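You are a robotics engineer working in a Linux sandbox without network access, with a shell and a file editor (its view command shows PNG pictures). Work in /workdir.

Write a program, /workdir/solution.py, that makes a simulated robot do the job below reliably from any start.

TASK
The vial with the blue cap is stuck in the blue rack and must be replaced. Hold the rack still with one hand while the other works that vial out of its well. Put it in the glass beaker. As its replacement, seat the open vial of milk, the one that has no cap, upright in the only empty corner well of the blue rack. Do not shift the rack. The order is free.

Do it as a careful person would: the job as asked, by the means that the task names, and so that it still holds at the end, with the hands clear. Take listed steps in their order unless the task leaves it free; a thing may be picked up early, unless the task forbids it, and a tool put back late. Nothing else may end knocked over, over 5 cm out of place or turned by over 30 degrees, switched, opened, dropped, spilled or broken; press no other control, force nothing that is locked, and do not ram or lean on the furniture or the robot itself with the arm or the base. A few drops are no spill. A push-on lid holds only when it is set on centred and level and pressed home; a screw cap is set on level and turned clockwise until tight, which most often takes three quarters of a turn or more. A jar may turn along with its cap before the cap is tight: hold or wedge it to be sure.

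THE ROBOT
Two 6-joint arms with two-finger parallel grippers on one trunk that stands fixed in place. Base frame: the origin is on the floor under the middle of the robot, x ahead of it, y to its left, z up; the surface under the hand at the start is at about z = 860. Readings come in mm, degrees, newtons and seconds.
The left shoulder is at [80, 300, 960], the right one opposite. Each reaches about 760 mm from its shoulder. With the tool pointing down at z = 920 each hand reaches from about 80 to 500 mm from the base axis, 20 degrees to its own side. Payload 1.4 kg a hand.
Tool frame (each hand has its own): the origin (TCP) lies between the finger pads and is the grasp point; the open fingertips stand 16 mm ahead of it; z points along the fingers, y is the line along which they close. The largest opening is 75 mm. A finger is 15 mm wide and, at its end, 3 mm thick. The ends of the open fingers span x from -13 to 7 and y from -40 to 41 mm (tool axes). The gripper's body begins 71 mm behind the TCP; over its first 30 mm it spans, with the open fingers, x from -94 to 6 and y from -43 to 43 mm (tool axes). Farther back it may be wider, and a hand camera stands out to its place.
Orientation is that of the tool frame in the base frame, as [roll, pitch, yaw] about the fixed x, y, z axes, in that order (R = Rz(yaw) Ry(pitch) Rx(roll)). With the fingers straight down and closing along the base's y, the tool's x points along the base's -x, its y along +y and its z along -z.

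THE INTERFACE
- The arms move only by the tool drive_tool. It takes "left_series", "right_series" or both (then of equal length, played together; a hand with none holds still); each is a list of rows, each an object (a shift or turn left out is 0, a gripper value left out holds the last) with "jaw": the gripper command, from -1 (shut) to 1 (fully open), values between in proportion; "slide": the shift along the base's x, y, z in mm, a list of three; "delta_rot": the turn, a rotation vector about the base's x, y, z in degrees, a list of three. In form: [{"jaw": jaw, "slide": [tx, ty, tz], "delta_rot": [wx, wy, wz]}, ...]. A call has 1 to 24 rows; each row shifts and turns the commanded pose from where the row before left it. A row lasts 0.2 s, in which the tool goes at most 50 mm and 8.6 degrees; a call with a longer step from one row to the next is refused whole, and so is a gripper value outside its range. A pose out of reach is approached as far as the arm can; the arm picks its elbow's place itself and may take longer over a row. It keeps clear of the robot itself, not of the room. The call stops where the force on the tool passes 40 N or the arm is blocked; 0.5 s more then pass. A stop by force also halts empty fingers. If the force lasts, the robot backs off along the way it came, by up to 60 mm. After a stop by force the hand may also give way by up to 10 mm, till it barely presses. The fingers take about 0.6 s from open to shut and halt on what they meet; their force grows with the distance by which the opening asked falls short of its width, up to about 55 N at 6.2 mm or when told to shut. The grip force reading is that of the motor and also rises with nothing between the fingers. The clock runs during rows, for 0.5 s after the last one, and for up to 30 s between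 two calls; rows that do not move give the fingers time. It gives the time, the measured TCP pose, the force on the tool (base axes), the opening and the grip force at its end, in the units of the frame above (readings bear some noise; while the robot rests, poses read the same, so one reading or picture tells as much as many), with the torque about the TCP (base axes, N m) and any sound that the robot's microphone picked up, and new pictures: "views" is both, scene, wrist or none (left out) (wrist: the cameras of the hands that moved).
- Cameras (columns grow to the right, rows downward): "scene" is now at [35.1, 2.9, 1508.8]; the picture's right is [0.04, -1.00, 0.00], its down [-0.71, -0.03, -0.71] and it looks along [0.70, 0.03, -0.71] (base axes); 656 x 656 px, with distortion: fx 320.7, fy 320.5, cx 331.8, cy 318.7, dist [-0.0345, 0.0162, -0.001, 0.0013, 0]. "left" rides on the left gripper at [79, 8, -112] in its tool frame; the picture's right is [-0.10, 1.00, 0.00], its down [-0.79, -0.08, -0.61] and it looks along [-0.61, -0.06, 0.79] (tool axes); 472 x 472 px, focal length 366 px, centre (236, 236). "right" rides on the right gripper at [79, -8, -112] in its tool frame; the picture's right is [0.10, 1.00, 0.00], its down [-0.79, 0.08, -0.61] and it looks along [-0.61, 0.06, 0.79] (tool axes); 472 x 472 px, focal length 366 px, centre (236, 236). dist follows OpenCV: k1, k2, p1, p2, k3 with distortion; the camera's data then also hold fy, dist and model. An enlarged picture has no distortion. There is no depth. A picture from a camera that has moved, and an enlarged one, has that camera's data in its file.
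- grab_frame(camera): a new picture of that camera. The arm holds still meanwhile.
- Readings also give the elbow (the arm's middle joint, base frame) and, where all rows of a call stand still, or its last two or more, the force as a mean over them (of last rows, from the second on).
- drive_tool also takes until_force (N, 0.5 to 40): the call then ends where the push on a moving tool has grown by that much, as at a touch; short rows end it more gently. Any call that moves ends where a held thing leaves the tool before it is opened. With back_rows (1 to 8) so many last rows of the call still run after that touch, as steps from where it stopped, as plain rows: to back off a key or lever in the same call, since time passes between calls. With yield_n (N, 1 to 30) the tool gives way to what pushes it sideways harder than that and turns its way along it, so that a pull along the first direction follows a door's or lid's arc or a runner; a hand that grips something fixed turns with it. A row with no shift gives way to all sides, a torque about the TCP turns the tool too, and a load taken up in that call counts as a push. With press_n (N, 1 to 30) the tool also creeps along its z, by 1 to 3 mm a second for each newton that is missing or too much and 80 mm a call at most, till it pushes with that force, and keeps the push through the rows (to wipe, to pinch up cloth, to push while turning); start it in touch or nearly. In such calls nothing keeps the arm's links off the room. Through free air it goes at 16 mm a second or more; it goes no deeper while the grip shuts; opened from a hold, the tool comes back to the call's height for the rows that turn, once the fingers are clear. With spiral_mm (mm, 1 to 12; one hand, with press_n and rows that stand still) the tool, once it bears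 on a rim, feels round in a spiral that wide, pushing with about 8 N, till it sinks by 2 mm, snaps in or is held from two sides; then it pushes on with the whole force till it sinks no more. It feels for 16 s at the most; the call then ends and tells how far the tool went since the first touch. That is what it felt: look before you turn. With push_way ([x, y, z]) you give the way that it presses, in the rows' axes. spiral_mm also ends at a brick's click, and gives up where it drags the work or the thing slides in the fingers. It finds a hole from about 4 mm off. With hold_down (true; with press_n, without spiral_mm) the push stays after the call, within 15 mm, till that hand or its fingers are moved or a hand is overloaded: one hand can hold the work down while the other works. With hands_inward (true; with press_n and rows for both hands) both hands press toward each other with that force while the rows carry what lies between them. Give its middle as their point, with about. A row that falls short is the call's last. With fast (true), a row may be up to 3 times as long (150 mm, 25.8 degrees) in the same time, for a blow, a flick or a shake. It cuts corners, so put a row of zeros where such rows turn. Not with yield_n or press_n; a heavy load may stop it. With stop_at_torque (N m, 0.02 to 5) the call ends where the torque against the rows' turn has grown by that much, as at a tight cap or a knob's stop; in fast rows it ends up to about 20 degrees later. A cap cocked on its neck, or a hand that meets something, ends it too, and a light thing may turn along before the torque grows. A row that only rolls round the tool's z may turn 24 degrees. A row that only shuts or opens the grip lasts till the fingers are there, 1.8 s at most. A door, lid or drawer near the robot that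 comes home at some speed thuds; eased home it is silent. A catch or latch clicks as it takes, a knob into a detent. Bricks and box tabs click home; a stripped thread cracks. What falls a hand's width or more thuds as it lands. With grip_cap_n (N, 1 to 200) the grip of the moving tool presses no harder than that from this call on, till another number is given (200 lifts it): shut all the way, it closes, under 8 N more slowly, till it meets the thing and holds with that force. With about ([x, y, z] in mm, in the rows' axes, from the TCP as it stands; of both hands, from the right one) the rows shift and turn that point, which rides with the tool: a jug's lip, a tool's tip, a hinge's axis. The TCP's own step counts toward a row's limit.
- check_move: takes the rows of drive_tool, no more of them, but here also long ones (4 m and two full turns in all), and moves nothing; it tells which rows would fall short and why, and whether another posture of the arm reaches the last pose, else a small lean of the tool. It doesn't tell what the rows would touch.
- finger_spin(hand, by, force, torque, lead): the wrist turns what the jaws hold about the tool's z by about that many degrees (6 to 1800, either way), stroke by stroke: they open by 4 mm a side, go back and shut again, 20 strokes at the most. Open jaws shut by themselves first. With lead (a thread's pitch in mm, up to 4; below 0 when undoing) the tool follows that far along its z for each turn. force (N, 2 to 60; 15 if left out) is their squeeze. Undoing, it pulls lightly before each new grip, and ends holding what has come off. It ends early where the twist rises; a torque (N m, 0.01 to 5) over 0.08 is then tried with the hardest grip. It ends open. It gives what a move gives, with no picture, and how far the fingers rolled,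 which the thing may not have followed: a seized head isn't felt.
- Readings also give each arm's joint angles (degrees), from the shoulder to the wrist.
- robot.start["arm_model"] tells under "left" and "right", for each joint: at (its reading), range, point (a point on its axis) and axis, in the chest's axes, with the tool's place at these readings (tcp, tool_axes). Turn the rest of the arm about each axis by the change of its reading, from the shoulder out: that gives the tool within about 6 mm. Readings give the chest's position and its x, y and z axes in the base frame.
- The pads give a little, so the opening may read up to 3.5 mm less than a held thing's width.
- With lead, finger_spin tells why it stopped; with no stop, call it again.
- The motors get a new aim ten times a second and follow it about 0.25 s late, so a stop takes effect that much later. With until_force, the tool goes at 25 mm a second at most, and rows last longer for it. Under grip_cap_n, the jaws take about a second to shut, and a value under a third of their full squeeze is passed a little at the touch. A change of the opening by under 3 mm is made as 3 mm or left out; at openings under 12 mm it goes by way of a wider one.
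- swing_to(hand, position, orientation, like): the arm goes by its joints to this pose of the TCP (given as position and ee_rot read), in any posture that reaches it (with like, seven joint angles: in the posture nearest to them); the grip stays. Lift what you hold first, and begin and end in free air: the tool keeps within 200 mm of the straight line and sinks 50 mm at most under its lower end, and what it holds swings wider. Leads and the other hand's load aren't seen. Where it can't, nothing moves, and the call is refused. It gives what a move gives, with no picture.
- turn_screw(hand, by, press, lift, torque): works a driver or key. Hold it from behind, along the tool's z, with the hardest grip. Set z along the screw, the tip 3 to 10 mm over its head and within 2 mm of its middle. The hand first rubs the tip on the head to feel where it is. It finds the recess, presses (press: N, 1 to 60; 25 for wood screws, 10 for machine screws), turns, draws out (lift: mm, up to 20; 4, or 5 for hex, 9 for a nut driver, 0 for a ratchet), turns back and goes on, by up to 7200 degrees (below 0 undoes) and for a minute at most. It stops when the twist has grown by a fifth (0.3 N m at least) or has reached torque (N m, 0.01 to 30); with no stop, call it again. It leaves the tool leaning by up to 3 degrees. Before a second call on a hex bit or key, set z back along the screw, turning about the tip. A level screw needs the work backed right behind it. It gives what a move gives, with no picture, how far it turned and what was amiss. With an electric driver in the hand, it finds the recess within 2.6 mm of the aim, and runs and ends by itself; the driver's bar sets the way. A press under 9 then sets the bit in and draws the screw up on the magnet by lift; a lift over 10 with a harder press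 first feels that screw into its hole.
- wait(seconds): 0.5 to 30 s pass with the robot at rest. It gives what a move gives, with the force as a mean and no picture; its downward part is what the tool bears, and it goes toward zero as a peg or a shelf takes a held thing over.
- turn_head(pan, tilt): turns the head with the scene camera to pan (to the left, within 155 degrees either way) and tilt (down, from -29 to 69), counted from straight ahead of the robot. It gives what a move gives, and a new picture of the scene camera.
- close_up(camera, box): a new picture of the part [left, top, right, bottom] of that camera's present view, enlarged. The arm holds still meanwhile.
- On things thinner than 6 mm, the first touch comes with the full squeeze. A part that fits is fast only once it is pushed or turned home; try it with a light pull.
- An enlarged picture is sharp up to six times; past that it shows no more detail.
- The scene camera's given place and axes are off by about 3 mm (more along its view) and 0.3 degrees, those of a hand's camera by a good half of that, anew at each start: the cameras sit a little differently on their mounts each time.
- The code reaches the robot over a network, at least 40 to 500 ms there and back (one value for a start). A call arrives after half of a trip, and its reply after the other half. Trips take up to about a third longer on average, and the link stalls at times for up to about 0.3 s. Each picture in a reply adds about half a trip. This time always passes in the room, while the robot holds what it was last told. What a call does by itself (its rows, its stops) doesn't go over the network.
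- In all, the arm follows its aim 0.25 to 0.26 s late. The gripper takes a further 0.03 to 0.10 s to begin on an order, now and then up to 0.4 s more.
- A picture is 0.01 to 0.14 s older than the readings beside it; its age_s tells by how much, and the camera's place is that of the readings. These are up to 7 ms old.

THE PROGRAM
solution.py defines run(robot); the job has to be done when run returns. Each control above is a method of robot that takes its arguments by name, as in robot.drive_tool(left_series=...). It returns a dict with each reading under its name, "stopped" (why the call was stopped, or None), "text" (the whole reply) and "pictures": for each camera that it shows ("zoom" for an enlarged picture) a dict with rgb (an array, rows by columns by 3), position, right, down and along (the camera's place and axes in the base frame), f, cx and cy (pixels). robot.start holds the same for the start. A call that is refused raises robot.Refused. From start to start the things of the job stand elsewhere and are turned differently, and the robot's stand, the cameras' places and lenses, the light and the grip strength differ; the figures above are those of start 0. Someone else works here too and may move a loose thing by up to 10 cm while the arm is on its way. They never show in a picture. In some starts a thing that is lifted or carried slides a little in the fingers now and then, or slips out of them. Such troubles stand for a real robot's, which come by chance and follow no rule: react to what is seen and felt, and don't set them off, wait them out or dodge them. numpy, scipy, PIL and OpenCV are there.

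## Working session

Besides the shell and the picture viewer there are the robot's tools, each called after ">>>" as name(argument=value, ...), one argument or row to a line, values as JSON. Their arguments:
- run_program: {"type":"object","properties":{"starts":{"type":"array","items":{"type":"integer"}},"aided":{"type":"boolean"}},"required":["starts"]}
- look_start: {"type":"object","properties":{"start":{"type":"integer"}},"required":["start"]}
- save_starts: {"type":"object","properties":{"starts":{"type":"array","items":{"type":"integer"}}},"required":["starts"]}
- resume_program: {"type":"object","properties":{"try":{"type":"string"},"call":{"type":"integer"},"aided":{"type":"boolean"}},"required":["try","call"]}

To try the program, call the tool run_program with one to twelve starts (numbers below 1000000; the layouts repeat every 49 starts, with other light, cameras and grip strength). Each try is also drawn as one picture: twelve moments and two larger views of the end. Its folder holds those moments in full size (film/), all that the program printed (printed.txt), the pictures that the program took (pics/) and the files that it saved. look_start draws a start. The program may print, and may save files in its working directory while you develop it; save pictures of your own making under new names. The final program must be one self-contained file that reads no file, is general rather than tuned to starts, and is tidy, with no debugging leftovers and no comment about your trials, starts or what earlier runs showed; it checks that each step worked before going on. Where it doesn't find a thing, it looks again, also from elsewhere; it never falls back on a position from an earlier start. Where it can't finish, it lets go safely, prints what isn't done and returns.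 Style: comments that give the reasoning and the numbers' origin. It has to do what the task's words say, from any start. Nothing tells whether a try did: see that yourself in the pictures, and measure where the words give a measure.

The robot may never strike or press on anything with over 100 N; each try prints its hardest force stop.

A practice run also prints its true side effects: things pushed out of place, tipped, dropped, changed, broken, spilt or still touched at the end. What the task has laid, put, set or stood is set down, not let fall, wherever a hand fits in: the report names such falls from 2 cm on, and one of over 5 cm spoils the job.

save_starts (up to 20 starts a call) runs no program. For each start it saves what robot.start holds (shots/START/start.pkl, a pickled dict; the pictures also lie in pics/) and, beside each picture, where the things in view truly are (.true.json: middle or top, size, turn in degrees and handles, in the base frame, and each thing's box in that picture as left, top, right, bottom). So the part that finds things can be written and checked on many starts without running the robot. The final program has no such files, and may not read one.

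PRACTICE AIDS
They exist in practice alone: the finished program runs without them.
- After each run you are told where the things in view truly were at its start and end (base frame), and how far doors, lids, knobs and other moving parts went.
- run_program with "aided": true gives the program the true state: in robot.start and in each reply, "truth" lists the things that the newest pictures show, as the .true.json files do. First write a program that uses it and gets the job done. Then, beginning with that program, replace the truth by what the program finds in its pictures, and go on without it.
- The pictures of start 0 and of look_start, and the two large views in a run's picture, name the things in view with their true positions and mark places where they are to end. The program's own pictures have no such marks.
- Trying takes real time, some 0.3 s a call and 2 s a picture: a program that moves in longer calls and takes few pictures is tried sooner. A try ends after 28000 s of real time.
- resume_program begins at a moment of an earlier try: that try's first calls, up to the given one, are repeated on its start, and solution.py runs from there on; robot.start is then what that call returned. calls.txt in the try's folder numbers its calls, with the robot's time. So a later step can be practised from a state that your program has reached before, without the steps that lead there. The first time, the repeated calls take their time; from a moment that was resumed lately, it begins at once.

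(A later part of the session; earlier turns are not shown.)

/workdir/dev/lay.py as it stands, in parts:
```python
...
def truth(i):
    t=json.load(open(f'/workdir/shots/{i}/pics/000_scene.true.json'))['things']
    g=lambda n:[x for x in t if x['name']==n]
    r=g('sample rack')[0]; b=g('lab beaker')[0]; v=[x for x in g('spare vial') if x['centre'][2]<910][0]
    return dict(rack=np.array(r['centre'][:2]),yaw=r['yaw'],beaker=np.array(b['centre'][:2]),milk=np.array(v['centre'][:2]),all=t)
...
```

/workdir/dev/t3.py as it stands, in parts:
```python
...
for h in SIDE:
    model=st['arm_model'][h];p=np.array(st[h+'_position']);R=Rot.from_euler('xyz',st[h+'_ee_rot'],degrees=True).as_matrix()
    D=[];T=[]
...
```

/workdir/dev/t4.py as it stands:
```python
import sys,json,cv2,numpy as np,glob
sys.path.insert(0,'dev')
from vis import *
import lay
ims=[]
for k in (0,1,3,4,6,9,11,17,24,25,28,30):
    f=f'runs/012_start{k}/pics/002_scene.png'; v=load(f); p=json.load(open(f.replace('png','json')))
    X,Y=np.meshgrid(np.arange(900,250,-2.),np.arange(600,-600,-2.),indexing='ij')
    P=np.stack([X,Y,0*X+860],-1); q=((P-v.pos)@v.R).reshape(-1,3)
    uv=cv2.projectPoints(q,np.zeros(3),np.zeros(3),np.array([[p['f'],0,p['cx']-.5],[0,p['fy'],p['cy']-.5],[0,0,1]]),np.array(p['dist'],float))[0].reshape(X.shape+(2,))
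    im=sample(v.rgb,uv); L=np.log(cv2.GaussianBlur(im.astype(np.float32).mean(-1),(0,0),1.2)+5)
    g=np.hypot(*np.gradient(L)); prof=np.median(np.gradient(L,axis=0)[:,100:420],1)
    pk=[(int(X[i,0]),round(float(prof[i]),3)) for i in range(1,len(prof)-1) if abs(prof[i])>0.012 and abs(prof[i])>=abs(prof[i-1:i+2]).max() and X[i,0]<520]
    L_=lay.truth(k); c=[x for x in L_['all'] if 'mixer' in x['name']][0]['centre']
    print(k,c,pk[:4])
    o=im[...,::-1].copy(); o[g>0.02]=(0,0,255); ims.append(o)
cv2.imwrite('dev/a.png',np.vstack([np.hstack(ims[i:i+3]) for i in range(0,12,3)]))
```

View /workdir/dev/a.png

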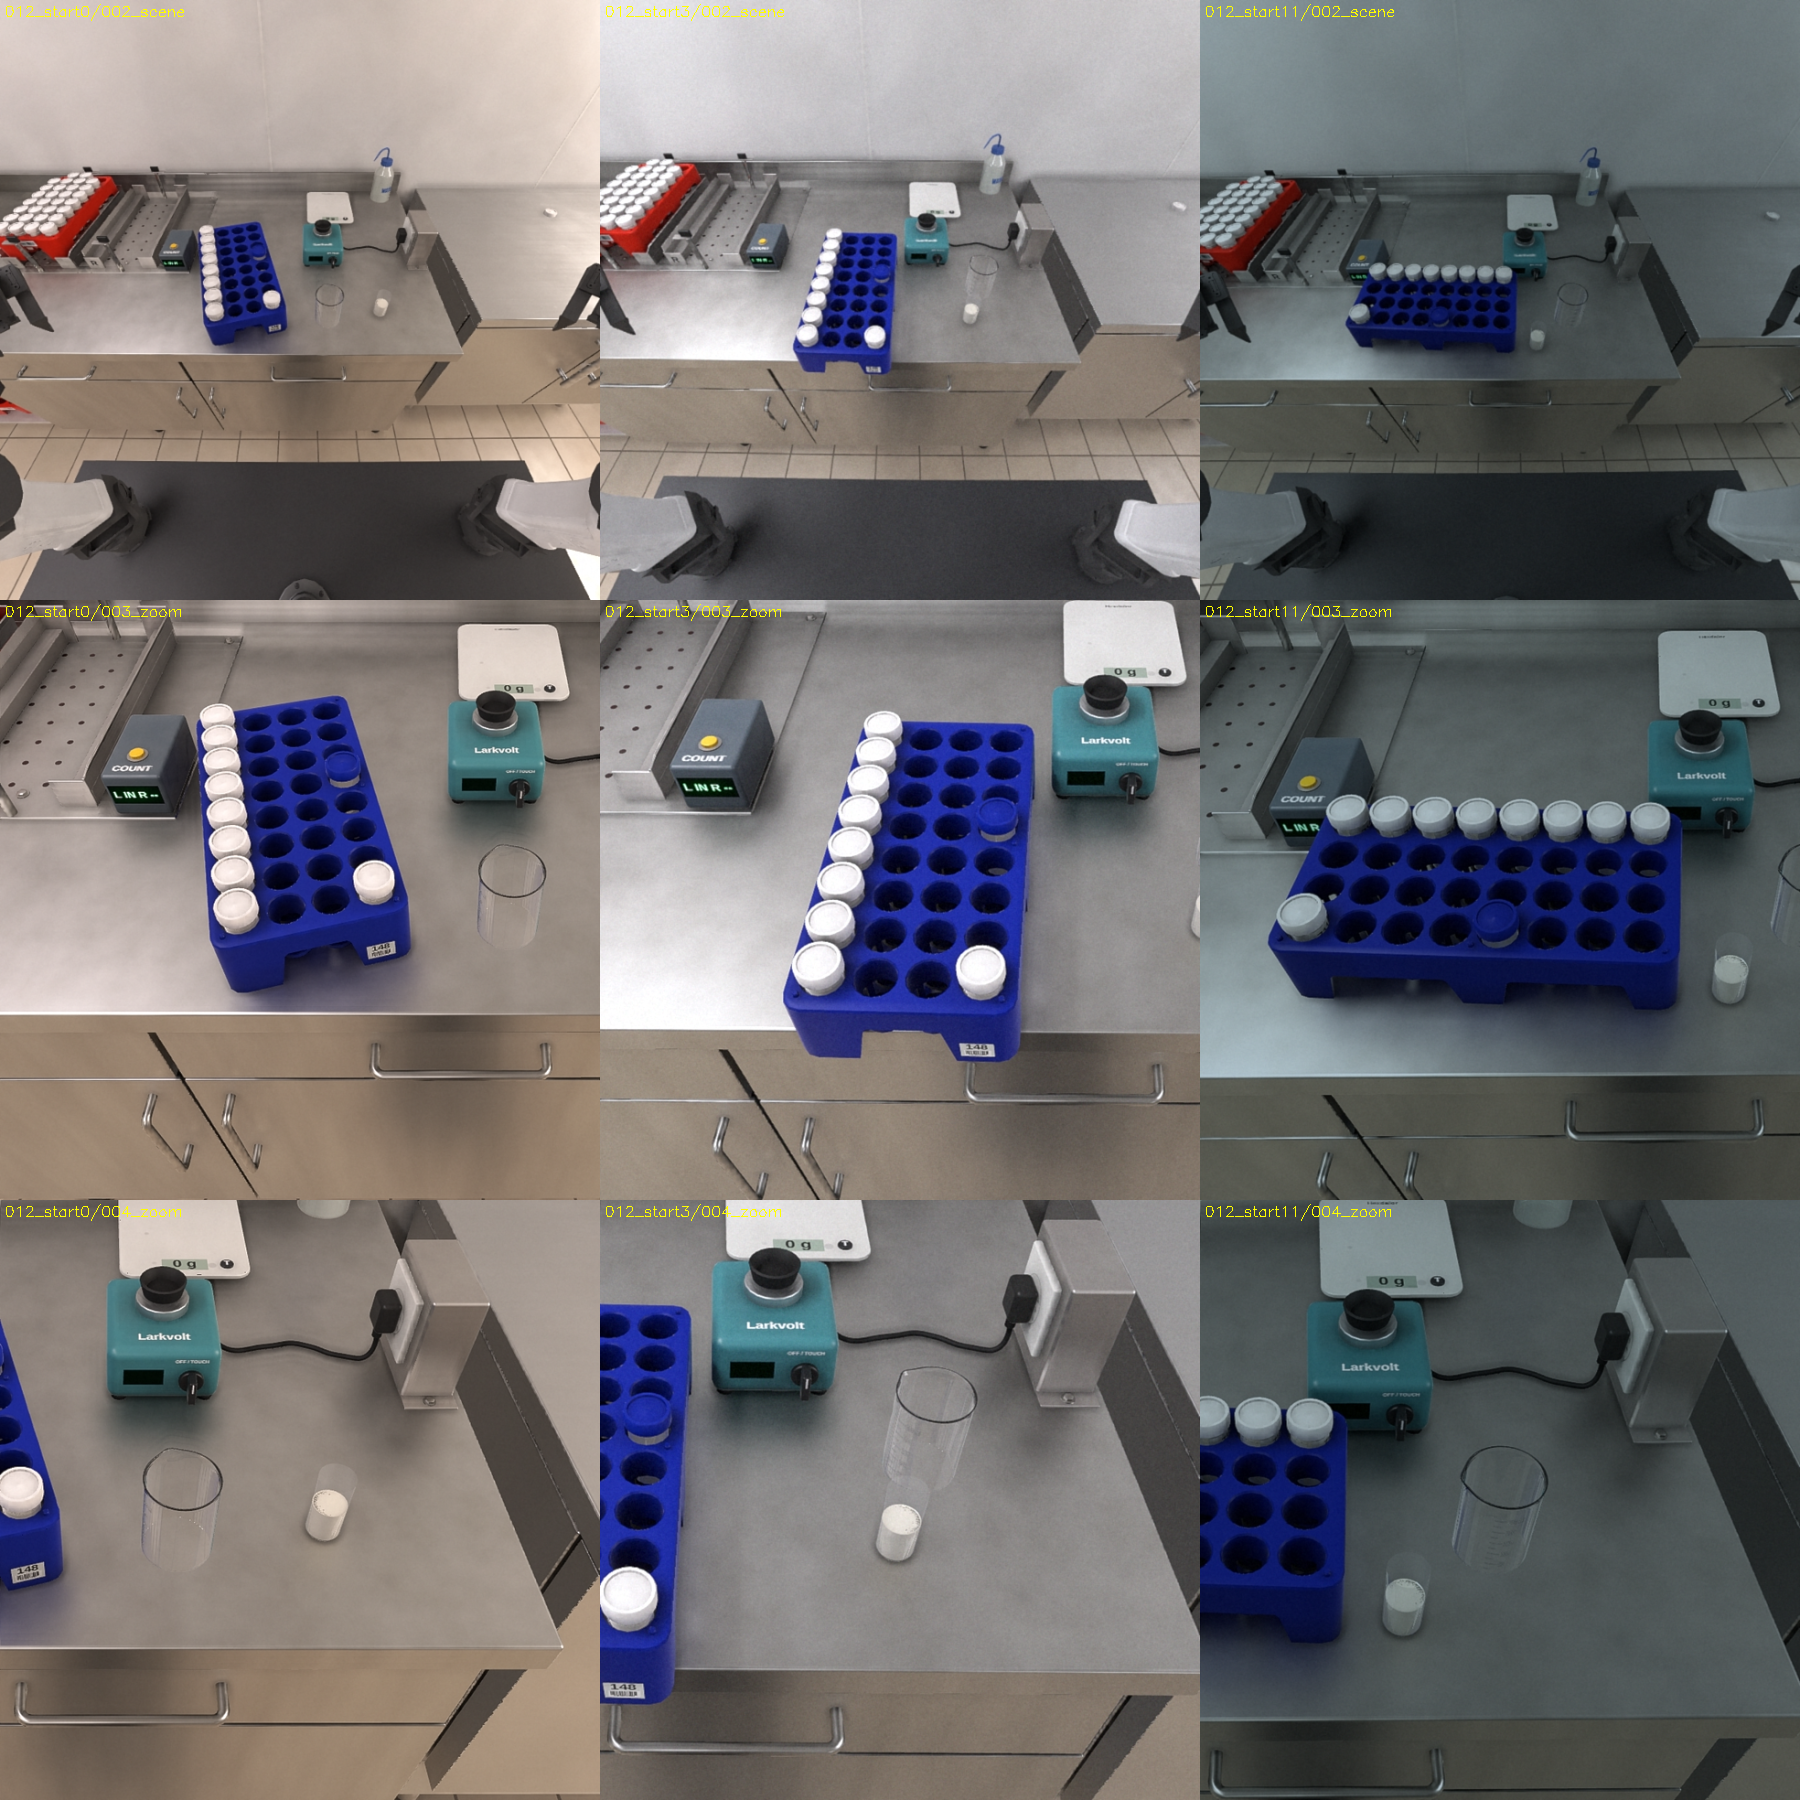

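```bash
cd /workdir; sed -i "s/c=\[x for x in L_\['all'\] if 'mixer' in x\['name'\]\]\[0\]\['centre'\]/c=[x['centre'] for x in L_['all'] if 'mixer' in x['name']]/" dev/t4.py; sed -i "s#cv2.imwrite('dev/a.png',np.vstack(\[np.hstack(ims\[i:i+3\]) for i in range(0,12,3)\]))#cv2.imwrite('dev/a.png',cv2.resize(np.vstack([np.hstack(ims[i:i+3]) for i in range(0,12,3)]),None,fx=.75,fy=.75,interpolation=cv2.INTER_AREA))#" dev/t4.py; python dev/t4.py; python - <<'E'
import sys; sys.path.insert(0,'/workdir/dev')
import lay,collections
c=collections.Counter()
for k in lay.IDS:
    for x in lay.truth(k)['all']: c[x['name']]+=1
print(c)
for x in lay.truth(0)['all']:
    if x['name'] not in('vial cap','sample vial'): print(x['name'],x['centre'],x.get('size'))
E
```

```text
0 [[698.0, -90.0, 896.0], [778.0, -318.0, 935.0], [793.0, -227.0, 870.0]] [(402, -0.09), (336, -0.059), (332, 0.041)]
1 [] [(406, 0.089), (400, -0.087), (336, -0.029), (328, 0.013)]
3 [] [(400, -0.062), (336, -0.028), (332, -0.028)]
4 [] [(406, 0.018), (398, -0.113), (336, 0.05), (330, -0.044)]
6 [[748.0, -190.0, 896.0], [843.0, -327.0, 870.0]] [(454, 0.016), (444, -0.118), (370, -0.079), (364, 0.078)]
9 [[648.0, -140.0, 896.0], [728.0, -368.0, 935.0], [743.0, -277.0, 870.0]] [(356, 0.058), (348, -0.137), (298, -0.021), (292, 0.03)]
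11 [[648.0, -90.0, 896.0]] [(518, -0.03), (494, 0.038), (476, -0.025), (428, 0.044)]
17 [[698.0, -90.0, 896.0], [778.0, -318.0, 935.0]] [(398, -0.037), (392, -0.03), (332, 0.07), (324, -0.037)]
24 [] [(490, 0.027), (456, 0.072), (448, -0.154), (372, -0.081)]
25 [] [(506, 0.037), (486, 0.02), (454, 0.049), (446, -0.116)]
28 [[698.0, -190.0, 896.0]] [(402, -0.088), (336, -0.051), (330, 0.037)]
30 [] [(410, 0.055), (402, -0.161), (338, -0.068), (332, 0.063)]
Counter({'vial cap': 306, 'sample vial': 216, 'spare vial': 51, 'sample rack': 48, 'lab beaker': 48, 'right bench drawer': 26, 'mixer switch': 20, 'vortex mixer plug': 10, 'vortex mixer cord': 9, 'tray 5 rack front left well': 9, 'count button': 9, 'right bay front latch': 7, 'middle bench drawer': 5, 'vortex mixer': 2, 'mixer cup': 1})
sample rack [634.0, 187.0, 903.0] [390.0, 200.0, 86.0]
lab beaker [514.0, -64.0, 907.0] [75.0, 71.0, 95.0]
spare vial [530.0, -209.0, 898.0] [35.0, 35.0, 76.0]
right bench drawer [552.0, -13.0, 718.0] None
mixer switch [698.0, -90.0, 896.0] None
vortex mixer plug [778.0, -318.0, 935.0] [36.0, 40.0, 43.0]
vortex mixer cord [793.0, -227.0, 870.0] None
```

View /workdir/dev/a.png

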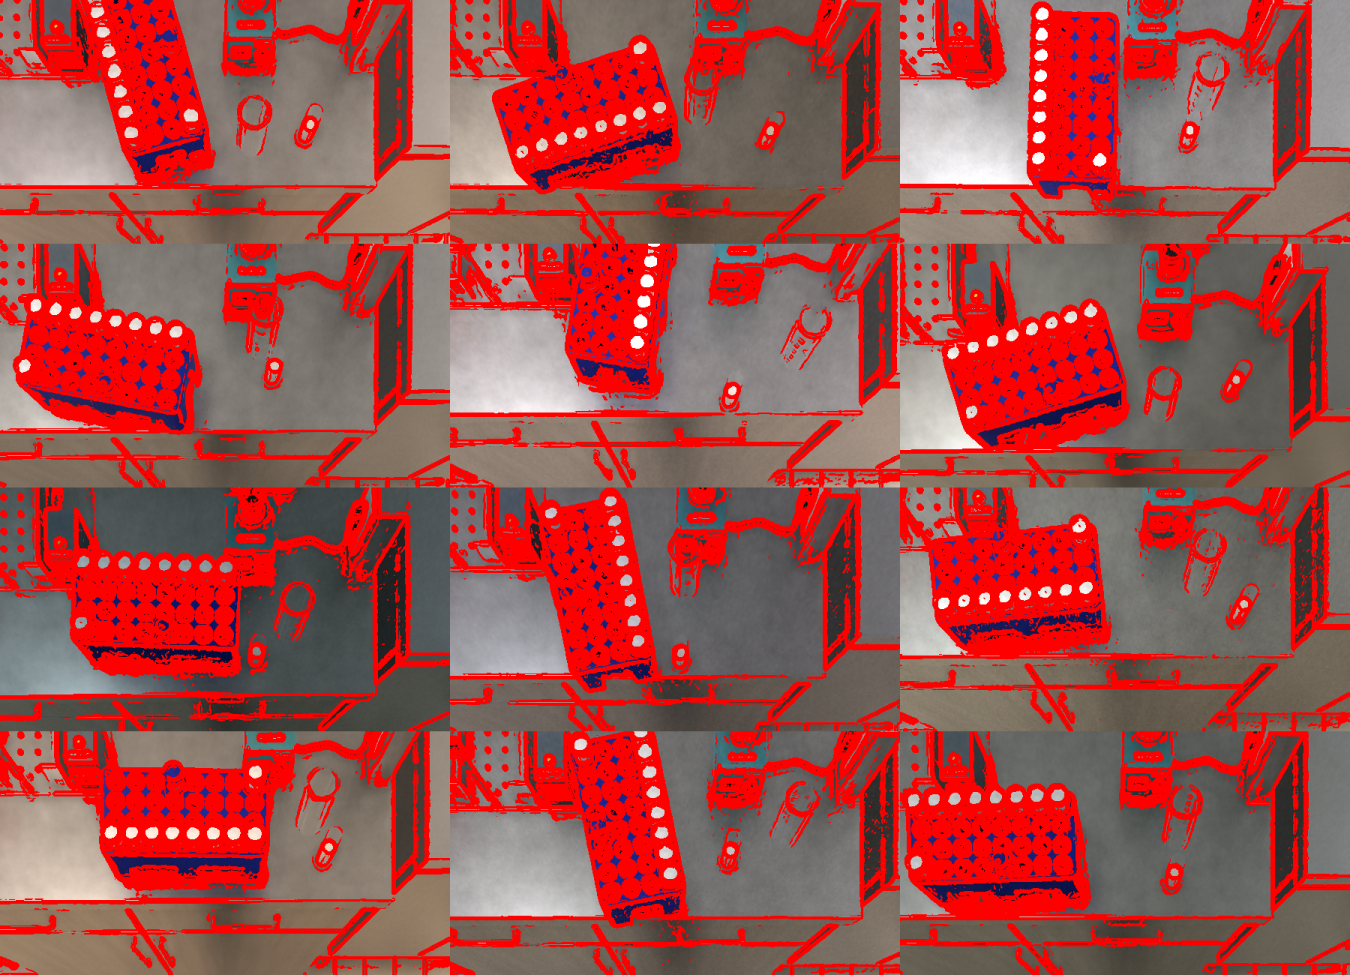

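```bash
mkdir -p /workdir/src; cd /workdir; cat > src/1_geometry.py <<'E'
"""Swap the stuck blue-capped vial in the blue rack for the open vial of milk.

The head camera finds the things. The arms' readings are off by millimetres and degrees, so each
hand learns its own error by looking at the rack's grid of wells, and looks again at whatever it is
about to touch. A small planner picks hands and finger angles that reach and stay clear; where one
hand cannot reach both ends of a trip, the vial is stood on the bench for the other hand to take.
Lengths are in mm and angles in degrees, in the base frame, unless said otherwise.
"""
from collections import namedtuple
from dataclasses import dataclass

import cv2
import numpy as np
from scipy.spatial.transform import Rotation

# ---------------------------------------------------------------------------------------------
# The things. Sizes are measured on the things themselves; where they stand is always looked up.
# ---------------------------------------------------------------------------------------------
BENCH = 860.0                       # height of the bench top, as the task gives it
RACK_TOP, WELL_FLOOR = BENCH + 81, BENCH + 25
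RACK_HALF = np.array([194.0, 99.0])
PEG_TOP = RACK_TOP + 5              # stacking pegs at the corners and the middle of the long sides
PEGS = np.array([[u, v] for u in (-183, 0, 183) for v in (-89, 89)], float)
PITCH, WELL_R, CHAMFER = 46.0, 19.0, 1.5
WELLS = np.array([[(i - 3.5) * PITCH, (j - 1.5) * PITCH] for i in range(8) for j in range(4)])
CORNERS = (0, 3, 28, 31)            # indices into WELLS
EMPTY, WHITE, BLUE, MILK = range(4)  # what a well holds
VIAL_R, VIAL_H = 17.5, 76.0
CAP_R, CAP_H, CAPPED_H = 21.0, 14.0, 80.0
CAP_TOP = WELL_FLOOR + CAPPED_H
BEAKER_R, BEAKER_RIM, BEAKER_FLOOR = 35.0, BENCH + 95, BENCH + 3

# ---------------------------------------------------------------------------------------------
# The arms: link lengths from robot.start["arm_model"], outlines from the task and the cameras.
# Joints here are: swing, shoulder (0 = up), elbow (0 = straight), wrist pitch, wrist yaw, roll.
# ---------------------------------------------------------------------------------------------
SIDE = {"left": 1, "right": -1}
OTHER = {"left": "right", "right": "left"}
SHOULDER_OUT, UPPER_ARM, FOREARM, WRIST = 20.0, 264.0, 252.2, 74.0
WRIST_TO_TCP = np.array([43.9, 0.0, 166.4])     # tool axes
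JOINT_LOW = np.array([-140, -80, 0, -74, -80, -110.0])   # the stops, less 8 degrees to spare
JOINT_HIGH = np.array([140, 110, 150, 94, 80, 110.0])
JOINT_STIFFNESS = np.array([80, 80, 80, 10, 10, 10.0])   # N m per radian, measured
FULL_GAP = 75.0
UP = np.array([0.0, 0.0, 1.0])

# Balls (x, y, z, radius) that cover the hand, in tool axes. A finger's y counts from its pad.
FINGER_BALLS = np.array([[5.5, 1.5, 14.5, 1.5], [-4.5, 1.5, 14.5, 1.5], [5, 2, 8, 2], [4, 3, 0, 3],
                         [-17, 3, 0, 3], [3, 4, -10, 4], [2, 5, -20, 5], [-33, 5, -20, 5],
                         [-1, 8, -38, 8], [-52, 8, -42, 8], [-5, 12, -58, 12], [-45, 12, -58, 12],
                         [-85, 12, -58, 12]], float)
BODY_BALLS = np.array([[x, y, -77, 13] for x in (-7, -44, -81) for y in (-40, 0, 40)]
                      + [[-44, 0, z, 30] for z in (-110, -140, -170)] + [[-100, 0, -166, 32]]
                      + [[50, 0, -123, 6], [87, 0, -122, 14]], float)      # ends with the camera
ARM_BALL_R = 38.0


def turn(axis, degrees):
    """Rotation matrices about base axis 0, 1 or 2, for any array of angles."""
    a = np.radians(degrees)
    R = np.zeros(np.shape(a) + (3, 3))
    i, j = (axis + 1) % 3, (axis + 2) % 3
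    R[..., axis, axis] = 1
    R[..., i, i] = R[..., j, j] = np.cos(a)
    R[..., j, i], R[..., i, j] = np.sin(a), -np.sin(a)
    return R


def from_rotvec(degrees):
    return Rotation.from_rotvec(degrees, degrees=True).as_matrix()


def to_rotvec(R):
    return Rotation.from_matrix(R).as_rotvec(degrees=True)


def vec(*parts):
    """Stack scalars or arrays into vectors along a new last axis."""
    return np.stack(np.broadcast_arrays(*parts), -1).astype(float)


def apply(R, v):
    return (R @ np.asarray(v)[..., None])[..., 0]


def length(v):
    return np.sqrt((np.asarray(v) ** 2).sum(-1))


def at_height(xy, z):
    xy = np.asarray(xy)
    return vec(xy[..., 0], xy[..., 1], z)


def circle(n, radius=1.0):
    a = np.arange(n) * 2 * np.pi / n
    return radius * vec(np.cos(a), np.sin(a))


def tool_axes(heading, tilt):
    """Fingers tilted from straight down toward a heading, closing along a level line."""
    return turn(2, heading) @ turn(1, 180.0 - np.asarray(tilt))


def shoulder(hand):
    return np.array([60.0, 300.0 * SIDE[hand], 960.0])


def bearing(hand, point):
    d = np.asarray(point)[..., :2] - shoulder(hand)[:2]
    return np.degrees(np.arctan2(d[..., 1], d[..., 0]))


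def joints_for(hand, p, R):
    """Joint angles for tool poses, and how many mm of reach are left (below 0: out of reach)."""
    wrist = p - apply(R, WRIST_TO_TCP) - shoulder(hand)
    swing = np.degrees(np.arctan2(wrist[..., 1], wrist[..., 0]))
    local = turn(2, -swing) @ R
    pitch = np.arctan2(local[..., 0, 2], local[..., 2, 2]) % (2 * np.pi)
    yaw = np.degrees(np.arcsin(np.clip(local[..., 1, 2], -1, 1)))
    roll = np.degrees(np.arctan2(local[..., 1, 0], local[..., 1, 1]))
    out = length(wrist[..., :2]) - SHOULDER_OUT - WRIST * np.sin(pitch)
    up = wrist[..., 2] - WRIST * np.cos(pitch)
    span = np.hypot(out, up)
    elbow = np.arccos(np.clip((span**2 - UPPER_ARM**2 - FOREARM**2) / (2 * UPPER_ARM * FOREARM), -1, 1))
    lift = np.arctan2(out, up) - np.arctan2(FOREARM * np.sin(elbow), UPPER_ARM + FOREARM * np.cos(elbow))
    joints = vec(swing, np.degrees(lift), np.degrees(elbow), np.degrees(pitch - lift - elbow), yaw, roll)
    spare = np.minimum(joints - JOINT_LOW, JOINT_HIGH - joints)[..., [0, 1, 3, 4, 5]].min(-1)
    slack = UPPER_ARM + FOREARM - span
    return joints, np.where(spare < 0, np.minimum(slack, spare), slack)


def chain(hand, joints):
    """Elbow, wrist pitch joint, TCP and tool axes for joint angles."""
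    swing, lift, elbow, pitch, yaw, roll = np.moveaxis(joints, -1, 0)
    plane = turn(2, swing)
    points = [shoulder(hand) + SHOULDER_OUT * plane[..., 0]]
    for link, angle in ((UPPER_ARM, lift), (FOREARM, lift + elbow), (WRIST, lift + elbow + pitch)):
        R = plane @ turn(1, angle)
        points.append(points[-1] + link * R[..., 2])
    R = R @ turn(0, -yaw) @ turn(2, roll)
    return points[1], points[2], points[3] + apply(R, WRIST_TO_TCP), R


def pose_at(hand, joints):
    return chain(hand, joints)[2:]


def jacobian(hand, joints):
    """Shift (mm) and turn (degrees) of the tool for one degree at each joint."""
    p, R = pose_at(hand, joints)
    moved, turned = pose_at(hand, joints + 0.01 * np.eye(6))
    return np.hstack([moved - p, to_rotvec(turned @ R.T)]).T / 0.01


def arm_balls(hand, joints, gap):
    """Centres and radii of the balls that cover fingers, hand, camera and forearm."""
    elbow, wrist, p, R = chain(hand, joints)
    finger = FINGER_BALLS + [0, gap / 2, 0, 0]
    balls = np.vstack([finger, finger * [1, -1, 1, 1], BODY_BALLS])
    balls[-1, 1] = 8 * SIDE[hand]
    arm = np.stack([wrist + share * (elbow - wrist) for share in (0, 0.25, 0.5)], -2)
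    centres = p[..., None, :] + balls[:, :3] @ np.swapaxes(R, -1, -2)
    return np.concatenate([centres, arm], -2), np.append(balls[:, 3], [ARM_BALL_R] * 3)


def tip_depth(tilt):
    """How far the fingers' lowest corner hangs below the TCP."""
    return 16 * np.cos(np.radians(tilt)) + 7 * np.sin(np.radians(tilt))


E
cat > dev/t5.py <<'E'
exec(open('/workdir/src/1_geometry.py').read())
import sys; sys.path.insert(0,'/workdir/dev'); import kin
rng=np.random.default_rng(0)
for h in SIDE:
    for k in range(3):
        j=np.array([rng.uniform(-50,50),rng.uniform(0,70),rng.uniform(20,100),rng.uniform(-20,60),rng.uniform(-40,40),rng.uniform(-100,100)])
        p,R=pose_at(h,j); print((joints_for(h,p,R)[0]-j).round(2),j.round(1),kin.ik(h,p,R).round(1))
E
python dev/t5.py
```

```text
[ 0.  0. -0.  0.  0. -0.] [ 13.7  18.9  23.3 -18.7  25.1  82.6] [-13.7  18.9   0.   37.1 -32.5 115.1 -82.6]
[ 0. -0.  0. -0.  0.  0.] [ 10.7  51.1  63.5  54.8  25.3 -99.5] [-10.7  51.1   0.   77.3  41.  115.3  99.5]
[ 0. -0. -0.  0.  0.  0.] [35.7  2.4 78.4 -5.9 29.1  8.3] [-35.7   2.4   0.   92.2 -19.7 119.1  -8.3]
[ 0. -0.  0. -0. -0. -0.] [-20.   29.6  22.3 -10.1  13.6  29.4] [-20.   29.6   0.   36.  -23.8  76.4  29.4]
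[ 0.  0.  0. -0.  0.  0.] [11.5 26.9 99.8 58.5 14.8 30.1] [ 11.5  26.9   0.  113.6  44.7  75.2  30.1]
[ 0. -0. -0.  0. -0.  0.] [ 18.8  27.2  30.8  37.7   2.  -38. ] [ 18.8  27.2   0.   44.6  23.9  88.  -38. ]
```

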